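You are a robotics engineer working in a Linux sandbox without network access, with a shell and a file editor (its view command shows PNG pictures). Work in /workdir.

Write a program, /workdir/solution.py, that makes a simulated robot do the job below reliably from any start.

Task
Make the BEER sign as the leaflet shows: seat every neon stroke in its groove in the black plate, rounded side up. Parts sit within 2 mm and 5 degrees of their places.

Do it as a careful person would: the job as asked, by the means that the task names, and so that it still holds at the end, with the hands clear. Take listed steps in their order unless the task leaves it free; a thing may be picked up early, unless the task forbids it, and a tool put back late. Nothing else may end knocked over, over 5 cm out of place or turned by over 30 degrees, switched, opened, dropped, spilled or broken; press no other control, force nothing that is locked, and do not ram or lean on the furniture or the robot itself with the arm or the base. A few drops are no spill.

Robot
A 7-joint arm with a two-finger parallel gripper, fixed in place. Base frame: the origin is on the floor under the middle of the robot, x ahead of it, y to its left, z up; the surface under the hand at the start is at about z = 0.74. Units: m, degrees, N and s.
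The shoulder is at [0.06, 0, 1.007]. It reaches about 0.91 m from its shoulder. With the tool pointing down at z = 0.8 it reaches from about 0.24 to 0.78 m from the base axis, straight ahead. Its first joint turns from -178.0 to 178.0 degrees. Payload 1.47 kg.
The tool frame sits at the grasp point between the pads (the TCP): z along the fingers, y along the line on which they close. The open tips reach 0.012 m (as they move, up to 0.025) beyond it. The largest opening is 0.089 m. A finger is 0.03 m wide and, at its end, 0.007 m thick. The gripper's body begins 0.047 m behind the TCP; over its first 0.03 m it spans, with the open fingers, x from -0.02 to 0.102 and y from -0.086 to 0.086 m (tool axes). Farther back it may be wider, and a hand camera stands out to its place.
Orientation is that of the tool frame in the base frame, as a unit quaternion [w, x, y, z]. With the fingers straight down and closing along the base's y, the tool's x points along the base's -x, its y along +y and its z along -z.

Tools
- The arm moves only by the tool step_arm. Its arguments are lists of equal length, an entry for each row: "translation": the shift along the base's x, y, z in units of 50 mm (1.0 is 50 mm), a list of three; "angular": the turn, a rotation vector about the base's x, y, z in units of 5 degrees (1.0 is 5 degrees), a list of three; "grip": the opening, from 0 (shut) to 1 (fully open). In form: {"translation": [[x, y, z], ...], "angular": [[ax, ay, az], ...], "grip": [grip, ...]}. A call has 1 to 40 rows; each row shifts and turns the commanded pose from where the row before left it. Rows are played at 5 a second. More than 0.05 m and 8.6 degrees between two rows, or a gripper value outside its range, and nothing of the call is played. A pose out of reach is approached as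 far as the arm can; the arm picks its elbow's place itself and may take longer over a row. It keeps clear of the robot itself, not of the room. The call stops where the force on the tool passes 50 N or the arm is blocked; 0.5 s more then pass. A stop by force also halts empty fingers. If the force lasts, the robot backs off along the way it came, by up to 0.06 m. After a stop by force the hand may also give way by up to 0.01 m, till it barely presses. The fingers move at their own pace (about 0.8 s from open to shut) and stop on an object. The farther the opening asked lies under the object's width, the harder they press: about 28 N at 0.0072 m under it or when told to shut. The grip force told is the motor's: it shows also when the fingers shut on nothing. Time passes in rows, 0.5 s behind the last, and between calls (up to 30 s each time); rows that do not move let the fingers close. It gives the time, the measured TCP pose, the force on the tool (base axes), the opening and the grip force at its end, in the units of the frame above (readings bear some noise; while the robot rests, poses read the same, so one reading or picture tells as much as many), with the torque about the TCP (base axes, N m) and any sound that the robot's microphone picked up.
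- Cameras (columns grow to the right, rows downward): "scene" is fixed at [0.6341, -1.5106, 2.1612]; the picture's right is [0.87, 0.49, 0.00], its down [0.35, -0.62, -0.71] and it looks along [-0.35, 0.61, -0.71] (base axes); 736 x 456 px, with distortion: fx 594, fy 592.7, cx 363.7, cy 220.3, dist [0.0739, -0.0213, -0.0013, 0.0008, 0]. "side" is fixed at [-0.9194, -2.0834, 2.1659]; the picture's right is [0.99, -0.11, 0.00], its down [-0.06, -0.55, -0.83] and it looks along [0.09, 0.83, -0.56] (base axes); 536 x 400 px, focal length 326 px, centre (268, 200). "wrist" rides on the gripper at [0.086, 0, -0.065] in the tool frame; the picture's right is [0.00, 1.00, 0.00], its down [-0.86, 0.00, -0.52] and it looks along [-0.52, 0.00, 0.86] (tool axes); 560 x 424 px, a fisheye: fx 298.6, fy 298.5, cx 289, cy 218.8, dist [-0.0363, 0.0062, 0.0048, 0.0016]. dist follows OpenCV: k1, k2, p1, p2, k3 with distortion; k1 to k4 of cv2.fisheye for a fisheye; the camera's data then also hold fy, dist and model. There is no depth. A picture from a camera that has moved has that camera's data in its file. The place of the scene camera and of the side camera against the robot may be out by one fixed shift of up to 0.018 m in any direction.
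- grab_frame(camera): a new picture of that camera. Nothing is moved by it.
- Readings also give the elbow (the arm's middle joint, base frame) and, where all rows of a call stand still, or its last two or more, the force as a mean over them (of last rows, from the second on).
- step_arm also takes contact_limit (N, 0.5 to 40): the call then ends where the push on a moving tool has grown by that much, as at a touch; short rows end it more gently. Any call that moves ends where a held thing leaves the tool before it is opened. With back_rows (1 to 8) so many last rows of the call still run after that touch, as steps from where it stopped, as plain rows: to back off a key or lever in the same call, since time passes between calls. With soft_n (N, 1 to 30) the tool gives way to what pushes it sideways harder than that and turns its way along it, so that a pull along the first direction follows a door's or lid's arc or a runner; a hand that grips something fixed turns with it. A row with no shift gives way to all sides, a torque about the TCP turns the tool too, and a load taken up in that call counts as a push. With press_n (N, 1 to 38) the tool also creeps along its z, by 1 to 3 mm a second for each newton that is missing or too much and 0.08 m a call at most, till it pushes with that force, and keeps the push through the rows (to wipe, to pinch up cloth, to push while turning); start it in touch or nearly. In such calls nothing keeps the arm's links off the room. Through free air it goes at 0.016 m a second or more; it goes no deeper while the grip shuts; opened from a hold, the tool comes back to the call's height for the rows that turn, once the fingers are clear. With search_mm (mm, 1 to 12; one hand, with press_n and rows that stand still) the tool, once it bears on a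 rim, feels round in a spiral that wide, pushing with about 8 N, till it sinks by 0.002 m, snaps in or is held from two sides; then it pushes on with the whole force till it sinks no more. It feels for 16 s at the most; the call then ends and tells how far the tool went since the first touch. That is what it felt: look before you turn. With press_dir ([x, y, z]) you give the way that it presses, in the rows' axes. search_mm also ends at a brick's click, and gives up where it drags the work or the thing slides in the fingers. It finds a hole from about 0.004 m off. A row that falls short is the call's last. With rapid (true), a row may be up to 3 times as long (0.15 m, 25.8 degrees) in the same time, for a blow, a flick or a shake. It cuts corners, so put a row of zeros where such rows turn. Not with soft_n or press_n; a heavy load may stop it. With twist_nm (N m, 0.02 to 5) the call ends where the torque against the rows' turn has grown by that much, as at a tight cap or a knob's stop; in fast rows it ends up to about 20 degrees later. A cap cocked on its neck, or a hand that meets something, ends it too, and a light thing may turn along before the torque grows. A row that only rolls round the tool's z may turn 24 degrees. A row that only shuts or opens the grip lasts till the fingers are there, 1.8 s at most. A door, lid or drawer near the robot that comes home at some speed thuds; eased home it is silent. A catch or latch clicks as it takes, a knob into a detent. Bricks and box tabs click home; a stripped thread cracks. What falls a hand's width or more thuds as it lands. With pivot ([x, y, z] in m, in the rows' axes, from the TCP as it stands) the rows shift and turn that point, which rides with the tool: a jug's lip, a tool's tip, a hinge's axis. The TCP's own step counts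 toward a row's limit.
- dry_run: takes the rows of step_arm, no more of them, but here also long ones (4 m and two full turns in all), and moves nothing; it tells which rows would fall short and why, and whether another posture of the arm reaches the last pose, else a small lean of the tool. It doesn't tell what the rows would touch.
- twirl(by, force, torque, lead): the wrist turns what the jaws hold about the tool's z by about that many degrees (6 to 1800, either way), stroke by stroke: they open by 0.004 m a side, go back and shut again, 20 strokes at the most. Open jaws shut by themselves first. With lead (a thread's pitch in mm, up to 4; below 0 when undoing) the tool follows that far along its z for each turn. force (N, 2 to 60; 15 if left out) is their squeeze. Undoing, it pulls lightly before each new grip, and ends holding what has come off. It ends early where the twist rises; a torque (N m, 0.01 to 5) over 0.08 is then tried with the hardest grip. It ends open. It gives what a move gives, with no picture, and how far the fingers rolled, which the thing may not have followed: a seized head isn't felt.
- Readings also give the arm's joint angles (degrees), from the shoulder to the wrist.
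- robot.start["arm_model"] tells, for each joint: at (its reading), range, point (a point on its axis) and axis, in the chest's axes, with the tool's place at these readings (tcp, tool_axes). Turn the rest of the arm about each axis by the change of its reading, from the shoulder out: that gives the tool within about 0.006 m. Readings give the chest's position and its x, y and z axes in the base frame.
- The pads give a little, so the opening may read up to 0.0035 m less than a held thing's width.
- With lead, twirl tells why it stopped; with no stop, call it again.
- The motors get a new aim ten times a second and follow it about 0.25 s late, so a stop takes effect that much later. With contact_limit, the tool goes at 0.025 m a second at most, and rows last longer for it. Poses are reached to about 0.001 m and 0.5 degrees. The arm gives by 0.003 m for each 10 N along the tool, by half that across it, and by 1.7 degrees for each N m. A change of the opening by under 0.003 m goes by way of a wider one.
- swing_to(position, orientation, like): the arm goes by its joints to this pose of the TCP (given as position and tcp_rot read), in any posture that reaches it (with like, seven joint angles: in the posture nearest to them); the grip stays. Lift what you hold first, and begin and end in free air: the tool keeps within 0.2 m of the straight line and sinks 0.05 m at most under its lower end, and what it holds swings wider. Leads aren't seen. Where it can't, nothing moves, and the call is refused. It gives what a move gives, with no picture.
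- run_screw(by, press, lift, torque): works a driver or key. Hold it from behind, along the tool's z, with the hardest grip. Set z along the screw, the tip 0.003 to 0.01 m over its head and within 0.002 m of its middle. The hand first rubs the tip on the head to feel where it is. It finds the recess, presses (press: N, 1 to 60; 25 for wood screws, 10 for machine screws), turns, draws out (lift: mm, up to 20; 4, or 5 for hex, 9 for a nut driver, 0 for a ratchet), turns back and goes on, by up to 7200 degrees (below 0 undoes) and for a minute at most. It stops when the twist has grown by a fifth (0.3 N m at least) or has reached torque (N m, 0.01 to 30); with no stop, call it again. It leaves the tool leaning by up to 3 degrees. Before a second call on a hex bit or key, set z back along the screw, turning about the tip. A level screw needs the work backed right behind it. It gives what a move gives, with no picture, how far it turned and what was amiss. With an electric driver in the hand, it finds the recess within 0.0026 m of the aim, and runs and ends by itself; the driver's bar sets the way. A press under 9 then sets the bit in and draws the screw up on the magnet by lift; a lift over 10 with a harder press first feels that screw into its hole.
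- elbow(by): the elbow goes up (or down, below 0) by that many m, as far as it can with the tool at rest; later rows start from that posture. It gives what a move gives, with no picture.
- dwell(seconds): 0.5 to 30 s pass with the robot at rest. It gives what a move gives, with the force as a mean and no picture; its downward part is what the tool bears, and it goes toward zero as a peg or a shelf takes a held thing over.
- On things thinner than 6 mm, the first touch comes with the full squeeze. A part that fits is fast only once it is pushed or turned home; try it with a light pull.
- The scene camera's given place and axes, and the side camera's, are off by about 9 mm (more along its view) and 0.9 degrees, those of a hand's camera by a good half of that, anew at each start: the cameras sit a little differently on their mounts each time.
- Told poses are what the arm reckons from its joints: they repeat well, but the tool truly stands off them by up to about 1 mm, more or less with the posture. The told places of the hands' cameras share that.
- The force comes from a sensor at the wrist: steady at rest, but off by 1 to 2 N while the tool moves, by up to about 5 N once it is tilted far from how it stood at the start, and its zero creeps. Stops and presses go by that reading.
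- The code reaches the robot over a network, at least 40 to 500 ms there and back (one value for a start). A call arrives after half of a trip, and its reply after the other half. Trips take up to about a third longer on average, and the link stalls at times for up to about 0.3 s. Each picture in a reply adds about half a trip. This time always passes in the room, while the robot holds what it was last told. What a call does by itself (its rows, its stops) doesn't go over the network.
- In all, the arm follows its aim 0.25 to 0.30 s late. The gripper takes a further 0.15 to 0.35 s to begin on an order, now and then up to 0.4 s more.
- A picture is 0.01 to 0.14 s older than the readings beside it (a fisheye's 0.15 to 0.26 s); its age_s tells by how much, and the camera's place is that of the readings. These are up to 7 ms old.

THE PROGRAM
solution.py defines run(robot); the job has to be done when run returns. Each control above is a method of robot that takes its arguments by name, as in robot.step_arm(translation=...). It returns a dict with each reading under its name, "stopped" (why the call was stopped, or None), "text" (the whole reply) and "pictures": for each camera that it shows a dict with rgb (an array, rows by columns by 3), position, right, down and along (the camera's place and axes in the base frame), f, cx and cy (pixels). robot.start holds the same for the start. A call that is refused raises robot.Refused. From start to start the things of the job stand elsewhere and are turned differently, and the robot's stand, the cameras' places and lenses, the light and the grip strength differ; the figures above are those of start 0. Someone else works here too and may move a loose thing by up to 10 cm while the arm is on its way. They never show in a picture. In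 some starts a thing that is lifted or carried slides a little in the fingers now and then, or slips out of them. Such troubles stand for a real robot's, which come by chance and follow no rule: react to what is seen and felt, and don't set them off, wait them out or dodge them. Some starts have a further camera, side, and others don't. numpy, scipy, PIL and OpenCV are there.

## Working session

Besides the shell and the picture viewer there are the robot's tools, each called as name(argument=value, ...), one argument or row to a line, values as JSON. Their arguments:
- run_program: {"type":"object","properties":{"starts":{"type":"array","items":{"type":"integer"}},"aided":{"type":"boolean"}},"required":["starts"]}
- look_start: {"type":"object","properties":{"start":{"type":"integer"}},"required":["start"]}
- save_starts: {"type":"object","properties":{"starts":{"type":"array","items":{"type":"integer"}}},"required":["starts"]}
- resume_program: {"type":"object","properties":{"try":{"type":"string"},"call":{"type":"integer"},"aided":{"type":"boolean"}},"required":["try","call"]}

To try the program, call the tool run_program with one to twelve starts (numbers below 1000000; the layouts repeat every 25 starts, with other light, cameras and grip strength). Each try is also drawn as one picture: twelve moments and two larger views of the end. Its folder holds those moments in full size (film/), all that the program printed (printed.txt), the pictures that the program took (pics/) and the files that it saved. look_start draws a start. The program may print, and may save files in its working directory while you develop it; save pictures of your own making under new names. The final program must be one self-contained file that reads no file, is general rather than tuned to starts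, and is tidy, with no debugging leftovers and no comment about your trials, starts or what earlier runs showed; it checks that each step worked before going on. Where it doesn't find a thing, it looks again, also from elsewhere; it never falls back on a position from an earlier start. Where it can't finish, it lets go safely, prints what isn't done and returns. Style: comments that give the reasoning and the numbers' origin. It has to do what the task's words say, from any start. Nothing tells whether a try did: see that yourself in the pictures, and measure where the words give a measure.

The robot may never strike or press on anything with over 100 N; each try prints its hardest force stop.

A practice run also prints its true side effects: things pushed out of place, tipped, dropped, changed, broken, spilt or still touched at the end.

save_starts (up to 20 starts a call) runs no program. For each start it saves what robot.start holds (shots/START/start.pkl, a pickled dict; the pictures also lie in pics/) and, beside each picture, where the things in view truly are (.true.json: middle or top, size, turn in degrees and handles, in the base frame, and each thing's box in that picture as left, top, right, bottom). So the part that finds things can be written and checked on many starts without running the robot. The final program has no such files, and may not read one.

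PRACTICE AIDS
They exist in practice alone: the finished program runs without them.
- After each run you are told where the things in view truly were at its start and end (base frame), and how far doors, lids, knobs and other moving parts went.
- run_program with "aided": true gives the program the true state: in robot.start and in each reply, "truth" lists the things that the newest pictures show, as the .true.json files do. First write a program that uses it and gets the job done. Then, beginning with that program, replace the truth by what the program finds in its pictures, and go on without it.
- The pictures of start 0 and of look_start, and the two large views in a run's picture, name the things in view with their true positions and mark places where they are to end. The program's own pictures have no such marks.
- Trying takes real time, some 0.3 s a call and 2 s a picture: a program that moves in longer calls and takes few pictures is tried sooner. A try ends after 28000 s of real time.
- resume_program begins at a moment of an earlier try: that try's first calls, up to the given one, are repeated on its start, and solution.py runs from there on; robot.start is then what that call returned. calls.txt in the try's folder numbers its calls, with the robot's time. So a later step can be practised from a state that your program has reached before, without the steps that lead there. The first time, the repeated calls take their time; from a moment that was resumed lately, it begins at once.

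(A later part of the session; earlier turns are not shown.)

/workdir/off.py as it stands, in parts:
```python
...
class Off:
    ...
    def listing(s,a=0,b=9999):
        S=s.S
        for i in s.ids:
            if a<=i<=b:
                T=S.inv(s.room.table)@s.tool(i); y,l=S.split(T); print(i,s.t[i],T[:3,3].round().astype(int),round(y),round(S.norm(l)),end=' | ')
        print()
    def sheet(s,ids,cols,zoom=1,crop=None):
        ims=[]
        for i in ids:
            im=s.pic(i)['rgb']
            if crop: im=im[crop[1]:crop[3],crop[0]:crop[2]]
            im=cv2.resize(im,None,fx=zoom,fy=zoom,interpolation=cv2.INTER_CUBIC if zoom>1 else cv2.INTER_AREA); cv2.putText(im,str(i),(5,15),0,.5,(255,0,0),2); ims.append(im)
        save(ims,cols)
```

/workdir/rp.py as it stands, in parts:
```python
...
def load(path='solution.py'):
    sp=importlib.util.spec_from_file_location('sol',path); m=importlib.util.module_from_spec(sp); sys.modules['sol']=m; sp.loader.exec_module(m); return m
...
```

```bash
cd /workdir && cat src/e_plan.py
```

```text
# ---------------------------------------------------------------------------
# Planning: where to hold a stroke, and how to get there
# ---------------------------------------------------------------------------

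TIP_HEIGHT = 6.3        # tips over a held stroke's foot: they must stay out of the 5 deep groove
CARRY_HEIGHT = 29.0     # a carried stroke's foot over the table; seated strokes reach to 23
FINGER_HALF, FINGER_THICKNESS = 15.0, 7.5

# Frames on the plate's edge, y outwards, where a lying stroke can be rolled off.
# Those on the board's straight ends come first.
BRINKS = np.array([pose(rz=turn) @ pose(x, 160) for x in (0, 35, -35) for turn in (90, -90)]
                  + [pose(rz=turn) @ pose(y=143) for turn in (180, 0, 202, 22, 158, -22)])


def span(low, high, step):
    return np.linspace(low, high, int(abs(high - low) / step) + 2)


@lru_cache
def hand_points(opening):
    """The hand above the fingers, in the tool frame: the links, the body, the camera, the wrist."""
    levels = ((opening / 2 + 22, (-18,)), (opening / 2 + 42, (-34,)),
              (opening / 4.4 + 66, (-52, -72, -95)))
    links = [box((-18, 0, 18), span(-half, half, 18), heights) for half, heights in levels]
    return np.vstack(links + [box(span(-22, 114, 20), span(-42, 42, 20), (-47,)),
                              box(span(-40, 114, 20), span(-42, 42, 20), span(-77, -115, 25)),
                              box(span(-55, 55, 25), span(-55, 55, 25), span(-130, -320, 40))])


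def finger_points(width, opening):
    """The outline of the room that the fingers' ends sweep between these two openings."""
    across = span(width / 2, opening / 2 + FINGER_THICKNESS, 4)
    return box(span(-FINGER_HALF, FINGER_HALF, 4), np.r_[across, -across],
               tip_depth(width) - np.array([0, 8, 16]))


class Grasp:
    """A way to hold a stroke. site lies on the ground, midway between the fingers, x along them.

    seats tells that the stroke can be seated as it is held; else it must be set down and taken
    anew. tips is the height of the fingers' lowest corner, play how much wider they are before
    they shut.
    """

    def __init__(self, site, width, cost, seats=False, pitch=0.0, roll=0.0, tips=2.0, play=9.0):
        self.width, self.opening, self.seats = width, width + play, seats
        # Rolled fingers tilt the stroke as they shut, so that costs more than pitched ones.
        self.cost = cost + (not seats) * (8 + abs(pitch) / 10 + abs(roll) / 4 + tips + (9 - play))
        self.pads = site @ pose(z=9)
        corner = [FINGER_HALF, self.opening / 2 + FINGER_THICKNESS]
        tips += abs(np.sin(np.radians([pitch, roll]))) @ corner
        # Pitched fingers hold with their lower corners, so those go to the site.
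        self.tool = (site @ pose(np.clip(-pitch / 3.5, -8, 8), 0, tips, rx=roll) @ pose(ry=pitch)
                     @ FINGERS_DOWN @ pose(z=-tip_depth(width)))


def grasp_sites(shape):
    """(site, width, cost, whether upright fingers can seat the stroke so) for a kind of stroke.

    To be seated, a stroke must show a cut end to the camera, which sees 100 along the tool's x.
    """
    turns = (np.eye(4), HALF_TURN)
    if shape is BOW:
        # Across both legs; or, just to fetch it, by one leg or between a leg's end and the bend.
        sites, outer = [(pose(x=-6), BOW_WIDTH, 0, True)], BOW_WIDTH / 2
        for side in (-1, 1):
            sites.append((pose(-12, BOW_RADIUS * side), WIDTH, 1, False))
            for angle, cost in ((41.5, 5), (53, 8)):    # at 41.5 the two contacts lie opposite
                frame = pose(rz=angle * side)
                corner = moved(inv(frame), [-BOW_LEG, outer * side, 0])
                middle = (corner + [0, -outer * side, 0]) / 2
                sites.append((frame @ pose(*middle), abs(corner[1]) + outer, cost, False))
        return [(site @ turn, *rest) for site, *rest in sites for turn in turns]
    if shape is ARC:
        # Flat pads span the curve, which adds 0.8 to the width.
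        return [(along_arc(-way * s) @ pose(y=-0.4) @ turn, WIDTH + 0.8, abs(s) / 15, s > 0)
                for s in (8, 22, 36, -20) for way, turn in zip((1, -1), turns)]
    offsets = {UPRIGHT: (0, 14, -14, 27, -27), LEG: (0, -7, -14), BAR: (-3, -9, 1),
               LINE: (50, 65, 80, 25, 0, -30)}
    sites = [(turn @ pose(x=x), WIDTH, rank / 2, shape.length / 2 - x < 100)
             for rank, x in enumerate(offsets[shape]) for turn in turns]
    if shape.length < FULL_OPENING - 20:
        sites += [(turn @ pose(rz=90), shape.length, 1.5, False) for turn in turns]
    return sites


@lru_cache
def grasps(shape, lying):
    """All ways to hold a stroke, the best first."""
    ways = []
    for site, width, cost, seats in grasp_sites(shape):
        if lying:
            # Its seat is the brink, where the fingers must push near its middle.
            seats = width == WIDTH and abs(site[0, 3]) < 28
            site, width = inv(LYING) @ site, max(width, HEIGHT)
        if seats:
            ways.append(Grasp(site, width, cost, True, tips=2.0 if lying else TIP_HEIGHT))
        # Leaning adds reach; high tips and little play need less room.
        ways += [Grasp(site, width, cost, False, pitch, roll) for pitch in range(-48, 49, 8)
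                 for roll in ((0, 7, -7, 14, -14) if width < 10 else (0,))]
        ways += [Grasp(site, width, cost, tips=tips, play=4.0)
                 for tips in ((2, 4) if lying else (2, 7, 10, 12.5))]
    if shape is BOW:
        # No finger fits between the two bows of the B, so one is seated by a leg. The leg is
        # shorter than a finger is wide; pitched by 22, the inner finger passes over the bend.
        ways += [Grasp(pose(-11, BOW_RADIUS * side), WIDTH, 1, True, -22, tips=TIP_HEIGHT - 0.3)
                 for side in (-1, 1)]
    return sorted(ways, key=lambda grasp: grasp.cost)


def level(place, grasp):
    """A held stroke's pose without its tilt, taken out about its foot under the pads."""
    foot = grasp.pads[:3, 3] * [1, 1, 0]
    return pose(*moved(place, foot), rz=bearing(place[:3, 0])) @ pose(*-foot)


class Room:
    """What is known of the work place, and what the hand can do in it."""

    def __init__(self, plate):
        self.plate = plate
        self.table = pose(*(plate[:3, 3] - PLATE_TOP * UP), rz=bearing(plate[:3, 0]))
        self.leaflet = self.table @ pose(y=160)     # until it is seen: right behind the mat
        self.reels, self.loose = [], []
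        self.seated = {}                            # the stroke for each groove that is done
        self.tried = []                             # grasps that did not do for the present groove

    @property
    def strokes(self):
        return self.loose + list(self.seated.values())

    def forget(self, stroke):
        self.loose = [s for s in self.loose if s is not stroke]
        self.seated = {groove: s for groove, s in self.seated.items() if s is not stroke}

    def follow_plate(self, plate):
        """The plate lies loose on its mat: take its new pose if a corner has clearly moved."""
        change = inv(self.plate) @ plate
        change = self.plate @ pose(*change[:2, 3], rz=bearing(change[:3, 0])) @ inv(self.plate)
        corners = moved(self.plate, box((-140, 140), (-70, 70), (0,)))
        if norm(moved(change, corners) - corners, axis=1).max() > 1.8:     # the arm errs by 1
            dbg('!! plate moved', six(inv(self.plate) @ plate))
            self.plate = change @ self.plate
            for stroke in self.seated.values():
                stroke.pose = change @ stroke.pose

    # Distances

    def off_plate(self, points):
        return plate_distance(moved(inv(self.plate), points))

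    def on_plate(self, core):
        return self.off_plate(core).min() < WIDTH / 2 + 2

    def headroom(self, points):
        """How far these points keep over the table, the mat and the plate."""
        local = moved(inv(self.table), points)
        ground = np.where(self.off_plate(points) < 1, PLATE_TOP, 2 * (mat_distance(local) < 0))
        return (local[:, 2] - ground).min()

    def clearance(self, points):
        """How far these points keep from the leaflet, the reels and the robot's own base."""
        x, y, z = moved(inv(self.leaflet), points).T
        face = (z * LEAFLET_RIDGE - y * LEAFLET_HEIGHT) / np.hypot(LEAFLET_RIDGE, LEAFLET_HEIGHT)
        gaps = [np.max([abs(x) - LEAFLET_HALF, face, z - LEAFLET_HEIGHT], axis=0),
                norm((points - SHOULDER)[:, :2], axis=1) - 85]
        gaps += [np.maximum(norm((points - reel)[:, :2], axis=1) - REEL_RADIUS, z - REEL_HEIGHT)
                 for reel in self.reels]
        return np.min(gaps)

    def others(self, stroke):
        """A function that tells how far points keep from all strokes but this one."""
        cores = [s.core for s in self.strokes if s is not stroke]
        tree = cKDTree(np.vstack(cores + [SHOULDER]))
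        return lambda points: tree.query(points)[0].min() - WIDTH / 2

    def is_bare(self, points, gap, margin):
        """Whether these points are over the bare table and keep a margin from other strokes."""
        local = moved(inv(self.table), points)
        return (mat_distance(local).min() > 8 and table_distance(local).max() < -25
                and self.off_plate(points).min() > 8
                and gap(points) > margin and self.clearance(points) > 15)

    def allows(self, tool, opening=0.0, margin=6.0, floor=CARRY_HEIGHT):
        """Whether the arm reaches this pose, with the hand's body clear of everything."""
        if spare_reach(tool) < 6 or abs(twist(tool)) > 160:
            return False
        hand = moved(tool, hand_points(opening))
        return self.clearance(hand) > margin and hand[:, 2].min() > self.table[2, 3] + floor

    # Places for strokes

    def seat_for(self, groove, grasp, gap):
        """The seated pose to aim at with this grasp, or None if the hand has no room there."""
        turns = (np.eye(4), HALF_TURN) if groove.shape.straight else (np.eye(4),)
        fingers = finger_points(grasp.width, grasp.width + 5)
        seats = [self.plate @ groove.seat @ turn for turn in turns]
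        seats = [seat for seat in seats if self.allows(seat @ grasp.tool, grasp.opening)
                 and gap(moved(seat @ grasp.tool, fingers)) > 1.0]
        return min(seats, key=lambda seat: abs(twist(seat @ grasp.tool)), default=None)

    def is_open(self, groove, gap):
        """Whether the hand has room to seat a stroke in this groove in any way."""
        return any(self.seat_for(groove, grasp, gap) is not None
                   for grasp in grasps(groove.shape, False) if grasp.seats)

    def brink_for(self, shape, grasp, gap):
        """Where to lay a stroke to stand it up: its middle 3 inside the plate's edge; or None."""
        fingers = moved(LYING @ grasp.tool, finger_points(HEIGHT, HEIGHT + 5))
        lying = Stroke(shape, pose(y=-3) @ LYING).core
        standing = Stroke(shape, pose(0, 5, -10)).core
        for brink in self.plate @ (BRINKS[:2] if shape is LINE else BRINKS):
            if (self.allows(brink @ LYING @ grasp.tool, grasp.opening, 15)
                    and gap(moved(brink, np.r_[fingers - [0, 3, 1], fingers + [0, 5, -1]])) > 1.5
                    and gap(moved(brink, np.r_[lying, standing])) > WIDTH
                    and self.headroom(moved(brink, standing)) > 3):
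                return brink @ pose(y=-3) @ LYING
        return None

    def beside(self, stroke, grasp, seat):
        """A pose on the plate's flat top right by the groove, on the side with more room."""
        shifts = [(6, 7), (6, -7)] if stroke.shape is BOW else [(0, 9), (0, -9)]
        fingers = moved(grasp.tool, finger_points(grasp.width, grasp.width + 5))
        gap = self.others(stroke)

        def room_at(place):
            return (min(gap(moved(place, fingers)), 10)
                    + 3 * min(gap(Stroke(stroke.shape, place).core), 8))

        return max((seat @ pose(x, y, GROOVE_DEPTH) for x, y in shifts), key=room_at)

    def free_spot(self, stroke, held, opening, groove):
        """A bare place on the table for a held stroke, from where it can be seated; or None."""
        spots = moved(self.table, box(span(-520, 520, 25), span(-160, 200, 25), (0,)))
        ways = norm(spots - stroke.middle, axis=1) + 1.5 * norm(spots - self.plate[:3, 3], axis=1)
        turns = bearing(stroke.pose[:3, 0]) + np.r_[0, 30, -30, 60, -60, 90, -90, 135, -135, 180]
        fingers = moved(inv(held), finger_points(opening - 9, opening))
        own, gap = np.r_[stroke.shape.line[::8], fingers[::5]], self.others(stroke)
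        to_seat = stroke.lying or self.is_open(groove, gap)
        for margin, spot, turn in product((22, 8), spots[np.argsort(ways)], turns):
            place = pose(*spot, rz=turn) @ stroke.posture
            if (self.is_bare(moved(place, own), gap, margin)
                    and self.allows(place @ inv(held), opening)
                    and self.best_grasp(Stroke(stroke.shape, place), groove, gap, to_seat)):
                return place
        return None

    # What to do next

    def groove_for(self, stroke, groove):
        """The groove that a stroke is to end in: this one, if it fits there."""
        return next(g for g in [groove, *GROOVES]
                    if g.shape is stroke.shape and self.seated.get(g, stroke) is stroke)

    def best_grasp(self, stroke, groove, gap, to_seat=False):
        """(cost, grasp, seat) for a stroke, or None. seat is None if it must be taken anew."""
        best = None
        for grasp in grasps(stroke.shape, stroke.lying):
            if (best and grasp.cost > best[0]) or (to_seat and not grasp.seats):
                break
            tool = stroke.pose @ grasp.tool
            if not self.allows(tool, grasp.opening):
                continue
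            fingers = moved(tool, finger_points(grasp.width, grasp.opening))
            room = gap(fingers)
            if room < 0.7 or self.headroom(fingers) < 0.3:
                continue
            seat = None
            if grasp.seats and stroke.lying:
                seat = self.brink_for(stroke.shape, grasp, gap)
            elif grasp.seats:
                seat = self.seat_for(groove, grasp, gap)
            cost = (grasp.cost + 10 * (grasp.seats and seat is None) + (twist(tool) / 130) ** 2
                    + max(0.0, 4 - room) + 6 * self.tried.count(grasp))
            if not (to_seat and seat is None) and not (best and cost > best[0]):
                best = (cost, grasp, seat)
        return best

    def way_out(self, stroke, groove):
        """How the shut fingers can push a stroke lengthways into the open, or None.

        Gives the tool's poses at the start and the end, and the stroke's new pose.
        """
        gap = self.others(stroke)
        ground = pose(*stroke.middle[:2], stroke.bottom, rz=bearing(stroke.pose[:3, 0]))
        behind = np.ptp(stroke.shape.line[:, 0]) / 2 + FINGER_HALF + 5
        for length, turn, side, flip in product(range(10, 100, 10), (0, 180), (0, 5, -5), (0, 180)):
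            frame = ground @ pose(rz=turn)
            way = frame[:3, 0]
            start = frame @ pose(-behind, side, 3 + tip_depth(0), rz=flip) @ FINGERS_DOWN
            end, there = pose(*(length + 10) * way) @ start, pose(*length * way) @ stroke.pose
            shifts = span(0, length + 10, 5)[:, None, None] * way
            fingers = np.vstack(moved(start, finger_points(0, 0)) + shifts)
            core = np.vstack(stroke.core + shifts)
            # The stroke may graze what is beside it; the fingers may not.
            if (gap(fingers) > 1.5 and self.headroom(fingers) > 0.3
                    and gap(core) > 0 and self.headroom(core) > -3
                    and self.allows(start) and self.allows(end)
                    and self.best_grasp(Stroke(stroke.shape, there), groove, gap)):
                return start, end, pose(*5 * way) @ there       # 5 farther than needed
        return None

    def open_side(self, stroke):
        """A straight stroke's pose with its y towards the side where the fingers have more room."""
        def room_at(place):
            points = moved(place, box((-10, 10), span(10, 40, 5), (10,)))
            return min(self.others(stroke)(points), self.headroom(points))

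        return max((stroke.pose, stroke.pose @ HALF_TURN), key=room_at)

    def upending(self, bow):
        """(grasp, frame on the ground, pose) to stand a bow on its legs' ends at that frame.

        It has to be turned by more than 70 to stay up. The hand can lean by 22 with its camera
        underneath and by 58 the other way. The fingers keep just short of the legs' ends.
        """
        ways = (Grasp(pose(x=1.2), BOW_WIDTH, 0, pitch=22),
                Grasp(pose(x=-5.3, rz=180), BOW_WIDTH, 0, pitch=-58))
        for turn, grasp in product((0, 45, -45, 90, -90, 135, -135), ways):
            frame = bow.pose @ pose(rz=turn) @ pose(x=26)   # from there it falls to where it is
            place = frame @ pose(ry=-80) @ pose(x=BOW_LEG)
            if all(self.allows(p @ grasp.tool, grasp.opening, floor=HEIGHT + 4)
                   for p in (bow.pose, place)):
                return grasp, frame, place
        raise Setback("the hand has no room to turn the bow over")

    def next_move(self, groove):
        """The next step towards filling a groove: (stroke, grasp, seat) or (stroke, None, push)."""
        def plan(stroke):
            return self.best_grasp(stroke, self.groove_for(stroke, groove), self.others(stroke))

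        # Whatever has come to lie on the plate is in the way, and goes first.
        strokes = [s for s in self.loose if self.on_plate(s.core)]
        if not strokes and not self.is_open(groove, self.others(None)):
            # Its stroke has come out again, and a later one has to make room for the fingers.
            for other in self.seated.values():
                if self.is_open(groove, self.others(other)) and (found := plan(other)):
                    return other, found[1], None
        strokes = strokes or [s for s in self.loose if s.shape is groove.shape]
        if not strokes:
            raise Setback("no stroke for it is in sight")
        plans = {stroke: found for stroke in strokes if (found := plan(stroke))}
        if plans:
            stroke = min(plans, key=lambda s: plans[s][0])
            return stroke, *plans[stroke][1:]
        # It is hemmed in. If it can't be pushed clear, a neighbour has to go, even a seated one.
        stroke = strokes[0]
        if push := self.way_out(stroke, self.groove_for(stroke, groove)):
            return stroke, None, push
        gaps = {other: cKDTree(other.core).query(stroke.core)[0].min() for other in self.strokes}
        for other in sorted(gaps, key=gaps.get):
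            if gaps[other] < 2 * FINGER_HALF and (found := plan(other)):
                return other, found[1], None
        raise Setback("the fingers have no room at the stroke")

    # Poses and ways for the hand

    def fingertips_on(self, point, way, near):
        """The tool with its shut tips on a point, turned little from the pose near; or None."""
        tools = [pose(*(point + tip_depth(0) * UP), rz=way + turn) @ FINGERS_DOWN
                 for turn in (0, 180, 90, -90)]
        along, across = (list(filter(self.allows, part)) for part in (tools[:2], tools[2:]))
        return min(along or across, key=lambda tool: abs(twist(tool) - twist(near)), default=None)

    def viewpoint(self, point, distance, turn=0.0, slant=0.0):
        """A tool pose that shows a point at about this slant from straight down; or None."""
        way = bearing(point - SHOULDER) + turn
        for more in (0, 10, -10, -20, 20, -30, 30, -40, 40):
            # The middle of the picture's free part lies 15 off the tool's z, towards the fingers.
            tool = pose(rz=way) @ pose(ry=min(slant - 15 - more, 25)) @ FINGERS_DOWN
            tool[:3, 3] = point - moved(tool, NOMINAL_CAMERA + distance * pose(ry=-15)[:3, 2])
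            if self.allows(tool, margin=25):
                return tool
        return None

    def route(self, arm, goal, load=np.zeros((1, 3))):
        """The poses by way of which the hand, with these points of its load, gets to goal."""
        points, ends = np.r_[hand_points(60.0), load], (arm.aim, goal)

        def room_at(tool):
            return min(self.clearance(moved(tool, points)), spare_reach(tool) + 12)

        def room_on(stops):
            legs = zip([arm.aim] + stops, stops + [goal])
            return min(room_at(tool) for a, b in legs for tool in arm.path(b, 25, a))

        enough = min(15.0, *(room_at(end) - 1 for end in ends))
        height = max(end[2, 3] for end in ends) - self.table[2, 3]
        spots = moved(self.table, box(span(-450, 450, 60), span(-150, 150, 50), (height,)))
        best, most = [], room_on([])
        for spot in spots[np.argsort(sum(norm(spots - end[:3, 3], axis=1) for end in ends))]:
            if most >= enough:
                break
            # Go to a spot in the open without turning, turn there, and go on.
            stops = [pose(*(spot - end[:3, 3])) @ end for end in ends]
            stops = [p @ pose(rz=np.clip(twist(p), -155, 155) - twist(p)) for p in stops]
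            if all(spare_reach(stop) > 6 for stop in stops) and (room := room_on(stops)) > most:
                best, most = stops, room
        return best + [goal]
```

```bash
cd /workdir && cat src/f_job.py
```

```text
# ---------------------------------------------------------------------------
# The job
# ---------------------------------------------------------------------------

TABLE_HEIGHT = 740.0    # as told; the plate's top is then seen and felt
TRIES = 14              # for each groove; moving a stroke counts as one, a setback as two
SETBACKS = 20           # in all, before the job is given up

# Looks at the plate (turn, distance from its middle, height, lean), varied enough to tell the
# errors of the camera's mount from the plate's pose.
CALIBRATION = ((0, 30, 140, 0), (-90, 0, 220, 25), (-110, 40, 130, 0),
               (90, 0, 220, 25), (110, 40, 130, 0), (60, 110, 190, -15))

# Places on the table (plate axes) whose pictures from 320 away cover all of it steeply.
SURVEY = ((-240, 200), (-470, 200), (-470, -80), (-240, -80), (0, -110),
          (240, -80), (470, -80), (470, 200), (240, 200))


class Job:
    def __init__(self, robot):
        self.robot, self.arm = robot, Arm(robot)
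        self.camera = Camera(self.arm)
        self.room = None
        self.held = None        # the pose of the held stroke in the tool frame
        self.surveys = 0

    # Moving

    def travel(self, goal, load=np.zeros((1, 3)), **options):
        """To goal, round the leaflet; False if it fell short. The rest lets pictures catch up."""
        arm, room = self.arm, self.room
        if arm.wound_up() and not arm.holding:
            dbg('!! wound up', arm.reply["joint angles"])
            way = bearing(room.table[:3, 3] - SHOULDER)
            arm.move(*room.route(arm, facing(way)))
            arm.face(way)
        return arm.move(*room.route(arm, goal, load), rest=2, **options)

    def go(self, goal, *load, **options):
        if not self.travel(goal, *load, **options):
            raise Setback("the arm did not get there")

    def touch(self, goal, force, step=2.0):
        """Straight to goal until the push has grown by force; how far over goal that ended."""
        self.arm.push(goal, step=step, contact_limit=force)
        return self.over(goal)

    def over(self, goal):
        return self.arm.tool[2, 3] - goal[2, 3]

    def lean(self, depth):
        """Aim so far under where the tool is, which sets how hard it bears down."""
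        self.arm.push(raised(self.arm.aim, self.over(self.arm.aim) - depth), rest=1)

    def release(self, opening):
        """Open the fingers and draw them up clear of all strokes."""
        arm = self.arm
        arm.holding = False
        arm.set_grip(opening)
        tips = arm.tool[2, 3] - tip_depth(0) - self.room.table[2, 3]
        arm.move(raised(arm.aim, max(CARRY_HEIGHT + 5 - tips, 20)), step=10)

    def let_go(self):
        """After a setback: lower what is still held until it stands, and free the hand."""
        if self.arm.holding:
            self.arm.holding = False
            self.touch(raised(self.arm.aim, -60), 4)
        self.release(self.arm.opening + 4)

    # Looking

    def look_at(self, point, distance, turn=0.0, slant=0.0):
        """A list with a picture of the point; an empty one if the hand has no room to take it."""
        tool = self.room.viewpoint(point, distance, turn, slant)
        if tool is None:
            return []
        self.travel(tool, grip=0)
        return [self.camera.look()]

    def sight_plate(self):
        """Rough poses of the plate: from the first picture, then from looks all over the front."""
        top = TABLE_HEIGHT + PLATE_TOP
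        yield spot_plate(self.camera.view(self.robot.start["pictures"]["wrist"]), top)
        for way in (0, 50, -50, 100, -100):
            self.arm.face(way)
            yield spot_plate(self.camera.look(), top)

    def find_plate(self):
        """Find the plate and, on it, the camera's true mount."""
        arm, camera = self.arm, self.camera
        for plate in self.sight_plate():
            if plate is None:
                continue
            way = bearing(plate[:3, 3] - SHOULDER)
            arm.face(way)
            arm.move(camera_over(plate[:3, 3], 300, way, 25), grip=0, rest=6)
            views = [camera.look()]
            plate = spot_plate(views[0], plate[2, 3])
            if plate is None:
                continue
            middle = plate[:3, 3]
            way = bearing(middle - SHOULDER)
            for turn, out, height, lean in CALIBRATION:
                point = middle + out * heading(way + turn)
                arm.move(camera_over(point, height, way + turn, lean), rest=2)
                views.append(camera.look())
            plate, support = calibrate(camera, views, plate)
            dbg('cal', six(plate), support, six(camera.mount), camera.lens)
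            if support > 0.55:      # a true fit has about 0.9
                break
        else:
            raise Setback("the black plate was not found")
        # Pictures from above leave the height open by about 1, so feel it between line and arc.
        felt = []
        for y in (97, -97):
            point = moved(plate, [0, y, 0])
            tool = Room(plate).fingertips_on(point, bearing(plate[:3, 0]), arm.aim)
            if tool is not None:
                arm.move(raised(tool, 25), raised(tool, 6))
                felt.append(self.touch(raised(tool, -8), 4) - 8)
                arm.move(raised(tool, 35))
        dbg('felt', np.array(felt))
        rise = np.mean([height for height in felt if abs(height) < 4] or [0])
        camera.mount = inv(views[1].told) @ raised(views[1].eye, rise)
        self.room = Room(raised(plate, rise))
        note('cal', (self.room.plate, camera.mount, camera.lens, None))

    def find_leaflet(self):
        """The pictures taken to find the leaflet, which the hand must keep off."""
        room, views = self.room, []
        for x in (0, -120, 120):
            for view in self.look_at(moved(room.table, [x, 170, 0]), 320):
                views.append(view)
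                score, leaflet = spot_leaflet(view, room.table)
                dbg('leaflet', score, six(inv(room.table) @ leaflet))
                if score > 15:      # its edge scores 30 to 40
                    room.leaflet = leaflet
                    return views
        return views

    def inspect(self, stroke):
        """The stroke as it shows close up, from above and from both sides; or None."""
        across = bearing(stroke.pose[:3, 0]) + 90 - bearing(stroke.middle - SHOULDER)
        left, right = sorted(np.clip(wrap(across + turn), -140, 140) for turn in (0, 180))
        views = []
        # The last two stand in for sides that are out of reach.
        for turn, slant in ((left, 35), ((left + right) / 2, 10), (right, 35), (40, 20), (-40, 20)):
            if len(views) < 3:
                views += self.look_at(stroke.middle, 160 + stroke.shape.length / 6, turn, slant)
        return fit_stroke(views, stroke, self.room) if views else None

    def find_again(self, stroke):
        stroke = self.inspect(stroke)
        if stroke is None:
            raise Setback("the stroke is not where it was put")
        self.room.loose.append(stroke)

    def check_seated(self, top):
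        """Take strokes off the done list that are neither seen nor felt in their grooves."""
        for groove, stroke in list(self.room.seated.items()):
            if not top.shows(stroke):
                dbg('!! not shown', groove.name)
                self.look_at(stroke.middle, 160)
                if not self.press(stroke):
                    del self.room.seated[groove]

    def survey(self):
        """Look over the whole table and bring all that is known of it up to date."""
        room = self.room
        views = self.look_at(room.plate[:3, 3], 300)
        if views and self.surveys:
            rough = spot_plate(views[0], room.plate[2, 3])
            guesses = [room.plate] + ([] if rough is None else [rough, rough @ HALF_TURN])
            fit = fit_plate(views[0], guesses, room.strokes)
            dbg('plate', fit.support, six(inv(room.plate) @ fit.pose))
            if fit.support > 0.5:
                room.follow_plate(fit.pose)
        views += self.find_leaflet()
        # Glare or a neighbour may hide a stroke from one place, so each survey takes others.
        aside = (0, 45, -45)[self.surveys % 3]
        for x, y in SURVEY:
            views += self.look_at(moved(room.table, [x + aside, y, 0]), 320)
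        top = TopView(views, room)
        cv2.imwrite('top%d.png' % len(_R.log), top.rgb[::-1, :, ::-1].clip(0, 255).astype(np.uint8))  # dbg
        room.reels, room.loose = top.reels, [stroke for stroke in room.loose if top.shows(stroke)]
        self.check_seated(top)
        missing = [groove.shape for groove in GROOVES]
        for stroke in room.strokes:
            missing.remove(stroke.shape)
        for match, stroke in top.new_strokes(missing, room.strokes)[:len(missing) + 3]:
            # The kit is laid out standing; what turns up later may have fallen.
            doubtful = self.surveys or match < GOOD_MATCH or room.headroom(stroke.core) < 3
            if doubtful and stroke.shape in missing:
                stroke = self.inspect(stroke)
            if stroke and stroke.shape in missing:
                missing.remove(stroke.shape)
                room.loose.append(stroke)
        self.surveys += 1
        dbg('survey', len(views), 'missing', [s.name for s in missing])

    # Handling

    def pick(self, stroke, grasp):
        arm, shape = self.arm, stroke.shape
        self.go(stroke.pose @ grasp.tool @ pose(z=-45), grip=grasp.opening)
        view = self.camera.look()
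        # With a flank as dull as the table it looks thin, and its edges need the wider search.
        fit = max((Fit([view], [view.clear], stroke.pose, EDGES[shape], shape.colour,
                       (4, 4, 0.05, 0.05, 0.05, 6), reaches, 2.0, inv(stroke.posture))
                   for reaches in ((8, 5, 3, 2), (8, 5, 4, 4))), key=lambda fit: fit.support)
        dbg(' look', six(inv(stroke.pose) @ fit.pose)[[0, 1, 5]], fit.support, end_support(shape, fit))
        note('fit', (shape.name, fit.pose))
        # Only its end tells if it has been moved lengthways.
        end_shows = end_support(shape, fit) >= 0.3
        if fit.support < 0.5 * stroke.support or not (end_shows or stroke.inspected):
            raise Setback("the stroke is not where it was")
        if not self.room.on_plate(stroke.core):     # there, a neighbour's edges may mislead
            stroke.pose = fit.pose
        tool = stroke.pose @ grasp.tool
        arm.move(pose(*17 * (stroke.pose @ grasp.pads)[:3, 2]) @ tool)
        if self.touch(tool, 5) > 2.5:
            raise Setback("the fingers met something")
        # A bow held across its diagonal touches at two points and may spring out: give it 8 N.
        gentle = shape is BOW and grasp.width > BOW_WIDTH
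        arm.set_grip(max(0.0, grasp.width - (3.7 if gentle else 16)))
        dbg(' grip', arm.opening, grasp.width, six(inv(tool) @ arm.tool))
        # A stroke that leans on another is taken for a lying one, and is narrower.
        if not (6 if stroke.lying else grasp.width - 3) < arm.opening < grasp.width + 3:
            raise Setback("the fingers did not shut on the stroke")
        # The pads centre the stroke sideways; along them it stays where it stood.
        short = (inv(tool) @ arm.tool)[:3, 3]
        self.held, arm.holding = inv(tool @ pose(short[0], 0, short[2])) @ stroke.pose, True

    def carry(self, stroke, place):
        """Lift the held stroke and take it over a place; a long one higher, as its ends may sag."""
        arm, shape = self.arm, stroke.shape
        height = self.room.table[2, 3] + CARRY_HEIGHT + shape.length / 40
        lift = max(height - Stroke(shape, arm.tool @ self.held).bottom, 5)
        arm.move(raised(arm.aim, lift), step=10)
        self.go(raised(place, height - Stroke(shape, place).bottom) @ inv(self.held),
                moved(self.held, shape.line[::10]), step=20)

    def set_aside(self, stroke, groove):
        """Set the held stroke down on a free part of the table, or else where it came from."""
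        opening = round(self.arm.opening) + 9
        spot = self.room.free_spot(stroke, self.held, opening, groove)
        stroke = Stroke(stroke.shape, stroke.pose if spot is None else spot)
        self.carry(stroke, stroke.pose)
        dbg(' aside', moved(inv(self.room.table), stroke.middle))
        self.touch(raised(stroke.pose @ inv(self.held), -6), 4)
        self.release(opening)
        return stroke

    def stand_up(self, stroke, grasp, place):
        """Turn a stroke that is held on its side into one that is held upright.

        It is laid on the plate's edge and eased over it, foot first. In the drop of 10 it turns on
        to its foot, 5 to 10 from the edge, and the outer finger keeps it from turning farther. Just
        its round top then stands over the plate, so the tips go right down to that to pinch it.
        """
        arm, tool = self.arm, raised(place @ grasp.tool, -1)
        self.carry(stroke, place)
        self.touch(raised(place @ inv(self.held), -3), 3)
        arm.holding = False
        arm.set_grip(HEIGHT + 5)
        beyond = pose(*-10.5 * place[:3, 2]) @ tool
        arm.push(tool, beyond, raised(beyond, -1.5), step=1, rest=2)
        arm.set_grip(0)
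        dbg(' stood', arm.opening)
        if abs(arm.opening - WIDTH) > 2:
            raise Setback("the stroke did not come to stand")
        stroke = Stroke(stroke.shape, place @ inv(LYING) @ pose(0, 10.5, -10))
        self.held, arm.holding = inv(arm.tool) @ stroke.pose, True
        return stroke

    def nudge(self, start, end):
        """Bring the shut fingers down to start and push on to end."""
        self.go(raised(start, 35), grip=0)
        if self.touch(start, 4) > 2:
            raise Setback("the fingers met something")
        self.touch(end, 5)
        short = (end - self.arm.tool)[:2, 3]
        dbg(' nudge', short)
        self.arm.move(raised(self.arm.aim, 35), step=10)
        if norm(short) > 8:
            raise Setback("the stroke did not give way")

    def is_round_on_top(self, stroke):
        """Feel a standing stroke, as it looks much the same upside down.

        With the tips 3 to 4 under its top, a light pinch reads under 7 on the round side and the
        full 8 on the foot. Any deeper, both read 8; any higher or harder, the pads slide off.
        """
        arm, (centre, along, _) = self.arm, stroke.shape.stations(1.0)
        i = 3 if stroke.shape is BOW else len(centre) // 2
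        tool = self.room.fingertips_on(moved(stroke.pose, centre[i] + HEIGHT * UP),
                                       bearing(stroke.pose[:3, :3] @ along[i]), arm.aim)
        if tool is None:
            return True
        self.go(raised(tool, 18), grip=0)
        height = self.touch(raised(tool, -6), 2) - 6
        if abs(height) > 3.5:
            raise Setback("the stroke is not where it was put")
        arm.move(raised(tool, 4), grip=WIDTH + 10, rest=3)
        pinch = raised(tool, height - 3.55)
        for _ in range(8):
            arm.move(raised(pinch, 2), pinch, step=2)
            if abs(self.over(pinch)) < 0.42:
                break
        arm.set_grip(WIDTH - 2.5)
        width = arm.opening
        dbg(' feel', stroke.shape.name, height, self.over(tool) - height, width)
        self.release(WIDTH + 10)
        if width > WIDTH + 0.5:
            raise Setback("the stroke is not where it was put")
        return width < WIDTH - 0.5

    def tip_over(self, stroke):
        """Tip over a stroke that stands upside down, by a push of the fingertips above its middle.

        A straight one falls on its side. A bow is first stood on its ends, and falls on its foot.
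        """
        room = self.room
        if stroke.shape is BOW:
            grasp, frame, place = room.upending(stroke)
            self.pick(stroke, grasp)
            self.carry(stroke, place)
            self.touch(raised(place @ inv(self.held), -4), 2)
            self.release(grasp.opening)
            self.arm.move(raised(self.arm.aim, 25))
            tips, fallen = 28, frame @ pose(x=-HEIGHT - BOW_LEG, rz=180)
        else:
            place, tips = room.open_side(stroke), 10.5
            frame = place @ pose(y=WIDTH / 2, rz=90)
            fallen = place @ pose(y=-(WIDTH + HEIGHT) / 2)
        point = moved(frame, [FINGER_HALF + 6, 0, tips])
        start = room.fingertips_on(point, bearing(frame[:3, 1]), self.arm.aim)
        if start is None:
            raise Setback("the fingers have no room at the stroke")
        self.nudge(start, pose(*-31 * frame[:3, 0]) @ start)
        return Stroke(stroke.shape, fallen)

    def steer(self, goal, ends):
        """Come down to goal until the stroke's ends lie true: friction leaves up to 1 each time."""
        for attempt in range(6):
            self.arm.move(raised(goal, 2), goal, step=3)
            miss = (moved(self.arm.tool, ends) - moved(goal, ends))[:, :2]
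            if norm(miss, axis=1).max() < 0.3 + 0.06 * attempt + norm(ends, axis=1).max() / 600:
                break

    def take_aim(self, stroke, grasp, seat):
        """The tool pose that seats the held stroke (seat is in the plate's frame); or None.

        The stroke is stood on the plate beside its groove. That levels it in the fingers, and one
        picture then shows both at the same depth, so the camera's errors cancel.
        """
        arm, room, shape = self.arm, self.room, stroke.shape
        rest = room.beside(stroke, grasp, room.plate @ seat) @ inv(self.held)
        arm.move(raised(rest, arm.aim[2, 3] - rest[2, 3]))
        arm.push(raised(rest, -3), step=4, contact_limit=14)
        self.lean(1.0)
        if self.over(rest) > 4:     # it stands on something, or has nearly slid out of the pads
            dbg('!! rest high', self.over(rest))
            return None
        view = self.camera.look()
        plate = fit_plate(view, [room.plate], [Stroke(shape, view.tool @ self.held), *room.strokes])
        if plate.support < 0.4:
            dbg('!! plate lost', plate.support)
            return None
        guess = level(inv(plate.pose) @ view.tool @ self.held, grasp)
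        fit = fit_in_hand(view, shape, grasp, plate.pose @ raised(guess, -guess[2, 3]), 8)
        dbg(' rest', self.over(rest), arm.force[2], six(inv(view.tool @ self.held) @ fit.pose)[[0, 1, 5]], fit.support, end_support(shape, fit), 'plate', six(inv(room.plate) @ plate.pose)[[0, 1, 2, 5]], plate.support)
        note('fit', (shape.name, fit.pose)); note('plate', plate.pose)
        self.held = inv(view.tool) @ level(fit.pose, grasp)
        room.follow_plate(plate.pose)
        return plate.pose @ seat @ inv(self.held)

    def push_in(self, stroke, grasp, goal):
        """Push the held stroke into its groove; True if it went down to the floor.

        No push is much over 10 N, as the plate starts to slide on its mat from about 20.
        """
        arm, ends = self.arm, moved(self.held, stroke.shape.line[[0, -1]])
        def err(): return (moved(inv(goal @ self.held) @ arm.tool, ends) - stroke.shape.line[[0, -1]]).ravel()[[0, 1, 4]].round(1), round(float(self.over(goal)), 1), arm.force.round()  # dbg
        arm.move(raised(arm.aim, 4))
        self.steer(raised(goal, GROOVE_DEPTH + 1.5), ends)
        arm.push(raised(goal, 1.8))
        dbg(' push', *err())
        if self.over(goal) > 3.2:
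            # It is on the rim: rub it lengthways, sideways and round until its lead-in catches.
            turn = np.degrees(2.0 / norm(ends, axis=1).max())
            shifts = [pose(x=2), pose(x=-2), pose(y=1.5), pose(y=-1.5),
                      pose(rz=turn), pose(rz=-turn), pose()]
            top, pads = self.over(goal) - 1.5, self.held @ grasp.pads
            arm.push(*[raised(goal @ pads @ shift @ inv(pads), top - k / 6)
                       for k, shift in enumerate(shifts)], step=1.5)
            dbg(' wiggle', *err())
            if self.over(goal) > 3.2:
                return False
        # Where the push reaches its limit, the hand then gives way by about 2.
        unstopped = arm.push(raised(goal, -3), contact_limit=12)
        dbg(' home', *err())
        return self.over(goal) < (1.2 if unstopped else 2.8)

    def seat(self, stroke, grasp, seat):
        """Carry the held stroke to its seat and leave it there. False if it is still held."""
        room, shape = self.room, stroke.shape
        self.carry(stroke, seat)
        seat = inv(room.plate) @ seat
        # Before coming down among the others: has it slid in the fingers, has the plate moved?
        view = self.camera.look()
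        fit = fit_in_hand(view, shape, grasp, view.tool @ self.held, 12)
        plate = fit_plate(view, [room.plate], [Stroke(shape, fit.pose), *room.strokes])
        dbg(' hand', six(inv(view.tool @ self.held) @ fit.pose)[[0, 1, 3, 5]], fit.support, end_support(shape, fit), 'plate', plate.support)
        note('fit', (shape.name, fit.pose)); note('plate', plate.pose)
        if fit.support < 0.25 or plate.support < 0.4:
            return False
        self.held = inv(view.tool) @ level(fit.pose, grasp)
        room.follow_plate(plate.pose)
        for _ in range(3):
            goal = self.take_aim(stroke, grasp, seat)
            if goal is None:
                break
            if self.push_in(stroke, grasp, goal):
                self.lean(0.3)
                self.release(grasp.width + 5)
                stroke.pose = room.plate @ seat
                return True
            self.arm.move(raised(goal, GROOVE_DEPTH + 8), step=10)
        return False

    def press(self, stroke):
        """Press a stroke home with the shut fingertips; True if it is felt to be down all along."""
        arm, shape = self.arm, stroke.shape
        centre, along, _ = shape.stations(1.0)
        for i in ([len(centre) // 2] if shape.length < 60 else [14, -15]):
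            tool = self.room.fingertips_on(moved(stroke.pose, centre[i] + HEIGHT * UP),
                                           bearing(stroke.pose[:3, :3] @ along[i]), arm.aim)
            if tool is None:
                continue
            arm.move(raised(tool, 9), grip=0, rest=3)
            height = self.touch(raised(tool, -7), 8, step=1.2) - 7     # slowly: hard meets hard
            arm.move(raised(tool, 10))
            dbg(' press', np.array([height]))
            # A seated stroke feels 0.4 low, give or take the arm's 1; one on the rim 3 to 5 high.
            if not -2.6 < height < 1.4:
                return False
        return True

    # The order of work

    def fill(self, groove):
        """One step towards filling a groove: seat a stroke in it, or make one ready for that."""
        room = self.room
        stroke, grasp, seat = room.next_move(groove)
        own = room.groove_for(stroke, groove)
        # A stroke that had to be looked for may have tumbled, unless it is as broad as an arc.
        tumbled = stroke.inspected and stroke.shape is not ARC
        dbg(groove.name, 'takes', stroke.shape.name, 'at', moved(inv(room.table), stroke.middle).round(), *(('cost', grasp.cost, 'lean', split(stroke.pose @ grasp.tool)[1][:2].round(), 'w', grasp.width) if grasp else ()))
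        room.forget(stroke)     # after a setback it has to be found anew
        if grasp is None:
            start, end, stroke.pose = seat
            self.nudge(start, end)
            self.find_again(stroke)
            return
        room.tried.append(grasp)
        self.pick(stroke, grasp)
        if seat is not None and stroke.lying:
            stroke = self.stand_up(stroke, grasp, seat)
        elif seat is not None and own is groove and not tumbled:
            if not self.seat(stroke, grasp, seat):
                self.set_aside(stroke, own)
                raise Setback("the stroke did not go in")
            if not self.press(stroke):
                raise Setback("the stroke is not down in its groove")
            room.seated[groove], room.tried = stroke, []
            return
        stroke = self.set_aside(stroke, own)
        room.tried = []         # in its new place, every grasp is worth trying again
        if stroke.lying:
            self.find_again(stroke)
        elif tumbled and not self.is_round_on_top(stroke):
            self.find_again(self.tip_over(stroke))
        else:
            room.loose.append(stroke)

    def work(self):
        self.find_plate()
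        room, known, setbacks = self.room, False, 0
        for _ in range(2):      # a second round for what the last look finds amiss
            tries = dict.fromkeys(GROOVES, 0)
            while left := [g for g in GROOVES if g not in room.seated and tries[g] < TRIES]:
                groove = left[0]
                try:
                    if not known:
                        self.survey()
                    known = True
                    keep(self)  # dbg
                    self.fill(groove)
                    tries[groove] += 1
                except Setback as setback:
                    dbg('SETBACK', setback)
                    print(f"{groove.name}: {setback}; looking again")
                    self.let_go()
                    keep(self)  # dbg
                    tries[groove] += 2
                    known, setbacks = False, setbacks + 1
                    if setbacks == SETBACKS:
                        raise
            halves = moved(room.plate, [(-80, 0, 0), (80, 0, 0)])
            views = [view for point in halves for view in self.look_at(point, 320)]
            self.check_seated(TopView(views, room))
            if len(room.seated) == len(GROOVES):
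                return
            known = False


def run(robot):
    job = Job(robot)
    try:
        job.work()
    except (Setback, robot.Refused) as trouble:
        print(f"Stopped: {trouble}")
        if job.room:
            job.let_go()
    left = [groove.name for groove in GROOVES if not job.room or groove not in job.room.seated]
    print("Not done: " + ", ".join(left) if left else "All 18 strokes are seated.")
```

```bash
cd /workdir && cat > t1.py <<'E'
from off import *
S=load('sol_v6.py'); O=Off(S,'042_start319'); O.listing(0,420)
E
python3 t1.py
```

```text
340 340
cal 0.9209120521172638 [461.36 -21.42 751.14]
leaflet 38.57257 [  0.87 220.01   0.  ]
3 6.3 [  2 -51 218] 87 25 | 5 8.6 [ -8 -57  88] 88 0 | 7 12.8 [-55   2 137] -2 25 | 9 15.0 [-48  18  78] -22 0 | 11 22.4 [ 45  -1 137] 178 25 | 13 24.6 [38 15 78] -162 0 | 15 27.7 [-14   5 163] 148 15 | 23 41.3 [ -3 -67 227] 87 15 | 25 43.5 [ -2 103 236] 88 15 | 27 46.3 [-217  138  235] 110 15 | 29 48.8 [-430  147  236] 127 15 | 31 51.5 [-415 -118  236] 144 15 | 35 60.1 [-202 -135  237] 124 15 | 37 62.7 [  -1 -135  245] 86 5 | 39 65.2 [ 198 -132  236] 51 15 | 41 67.6 [ 414 -117  236] 33 15 | 43 70.2 [427 148 236] 51 15 | 45 72.6 [213 139 236] 67 15 | 47 85.6 [-357  -91   77] 146 0 | 53 95.5 [-135    0   64] 90 0 | 57 99.5 [-144    1   45] 90 0 | 74 125.8 [-374 -165   77] 167 0 | 80 136.9 [-59   0  63] 90 0 | 84 140.9 [-69   1  44] 90 0 | 100 165.5 [-209 -182   78] 157 0 | 106 175.8 [14  1 63] 90 0 | 110 179.8 [ 5  1 44] 90 0 | 125 204.1 [-472 -125   77] 80 0 | 131 217.4 [89 -2 64] 90 0 | 135 221.6 [80 -1 46] 90 0 | 152 246.7 [291 209  76] 33 0 | 159 265.6 [-112   23   61] -180 0 | 163 269.7 [-108   17   43] 180 0 | 178 292.0 [-281  123   77] 164 22 | 184 304.7 [-120  -40   67] 0 22 | 188 308.8 [-115  -48   48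] 0 22 | 206 344.7 [-306  271   74] 172 8 | 210 354.2 [ -4 -67 228] 87 15 | 212 356.8 [ -2 103 236] 88 15 | 214 359.4 [-177  136  236] 106 15 | 216 361.8 [-388  145  236] 124 15 | 218 364.4 [-372 -121  236] 142 15 | 220 366.9 [-162 -138  236] 119 15 | 222 369.5 [  40 -134  244] 78 5 | 224 372.0 [ 239 -129  237] 46 15 | 226 374.4 [ 457 -114  236] 31 15 | 228 377.0 [470 151 236] 48 15 | 230 379.4 [255 140 236] 63 15 | 232 385.8 [-197  -27  122] 30 20 | 234 390.1 [-170  -70  110] 120 5 | 236 394.3 [-192  -25  122] -150 20 | 240 409.6 [ -2 -66 228] 87 15 | 242 412.1 [ -3 103 236] 88 15 | 244 415.2 [-258  139  236] 114 15 | 246 417.6 [-472  148  236] 130 15 | 248 420.2 [-459 -116  235] 147 15 | 250 422.7 [-243 -131  236] 130 15 | 252 425.1 [ -43 -135  245] 95 5 | 254 427.7 [ 158 -135  236] 56 15 | 256 430.2 [ 371 -119  237] 36 15 | 258 432.9 [385 146 236] 53 15 | 260 435.4 [173 137 236] 70 15 | 264 443.3 [ -3 -67 228] 87 15 | 266 445.8 [ -2 103 236] 88 15 | 268 448.8 [-217  137  236] 110 15 | 270 451.2 [-429  146  236] 127 15 | 272 453.9 [-416 -119  236] 145 15 | 274 456.3 [-202 -135  236] 125 15 | 276 458.9 [  -2 -135  245] 87 5 | 278 461.4 [ 198 -132  236] 51 15 | 280 463.9 [ 414 -116  236] 33 15 | 282 466.5 [427 148 235] 51 15 | 284 468.9 [214 139 237] 67 15 | 286 475.6 [-196  -16  121] -25 20 | 288 479.9 [-216  -63  109] 64 5 | 290 484.1 [-192  -19  122] 155 20 | 294 497.3 [ -4 -66 227] 87 15 | 296 499.9 [ -2 104 236] 88 15 | 298 502.5 [-176  136  236] 107 15 | 300 504.9 [-388  145  236] 124 15 | 302 507.6 [-372 -121  236] 142 15 | 304 510.0 [-163 -138  236] 119 15 | 306 512.6 [  39 -134  244] 78 5 | 308 515.0 [ 239 -128  237] 46 15 | 310 517.4 [ 457 -114  236] 31 15 | 312 520.0 [470 150 237] 48 15 | 314 522.5 [254 140 236] 63 15 | 316 529.6 [-196  -30  122] 30 20 | 318 533.9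 [-169  -72  110] 120 5 | 320 538.1 [-192  -27  122] -150 20 | 324 552.8 [ -3 -67 228] 88 15 | 326 555.4 [ -2 103 236] 88 15 | 328 558.3 [-258  140  236] 114 15 | 330 560.8 [-472  149  236] 130 15 | 332 563.4 [-459 -116  237] 147 15 | 334 565.8 [-242 -131  236] 130 15 | 336 568.2 [ -43 -134  243] 95 5 | 338 570.8 [ 158 -136  236] 56 15 | 340 573.3 [ 371 -119  236] 36 15 | 342 575.9 [385 146 236] 54 15 | 344 578.4 [173 137 236] 70 15 | 348 586.2 [ -3 -67 229] 88 15 | 350 588.7 [ -3 103 237] 88 15 | 352 591.7 [-217  137  236] 110 15 | 354 594.1 [-430  146  236] 127 15 | 356 596.8 [-415 -119  236] 145 15 | 358 599.2 [-201 -135  236] 125 15 | 360 601.9 [  -1 -135  244] 86 5 | 362 604.3 [ 199 -132  236] 51 15 | 364 606.8 [ 414 -117  236] 33 15 | 368 615.1 [427 148 235] 51 15 | 370 617.6 [213 138 237] 67 15 | 372 623.7 [-198  -27  121] 23 20 | 374 628.0 [-175  -73  109] 114 5 | 376 632.2 [-193  -24  121] -156 20 | 380 646.6 [ -4 -67 228] 87 15 | 382 649.2 [ -2 103 236] 88 15 | 384 651.8 [-176  135  236] 106 15 | 386 654.2 [-388  145  236] 124 15 | 388 656.8 [-372 -121  236] 141 15 | 390 659.2 [-163 -139  236] 119 15 | 392 661.9 [  39 -134  245] 78 5 | 394 664.3 [ 239 -128  236] 46 15 | 396 666.7 [ 458 -114  235] 31 15 | 398 669.3 [471 150 235] 48 15 | 400 671.8 [254 141 236] 63 15 | 402 678.3 [-198  -20  122] -22 20 | 404 682.6 [-215  -66  109] 67 5 | 406 686.8 [-193  -21  122] 158 20 | 408 698.3 [364  92  77] 68 0 | 414 708.8 [119 -25  62] 124 0 | 418 713.0 [127 -21  46] 124 0 | 
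```

```bash
cd /workdir && cat > t1.py <<'E'
from off import *
S=load('sol_v6.py'); O=Off(S,'042_start319'); O.sheet([27,29,206,214,216,246],3)
E
python3 t1.py
```

```text
340 340
cal 0.9209120521172638 [461.36 -21.42 751.14]
leaflet 38.57257 [  0.87 220.01   0.  ]
```

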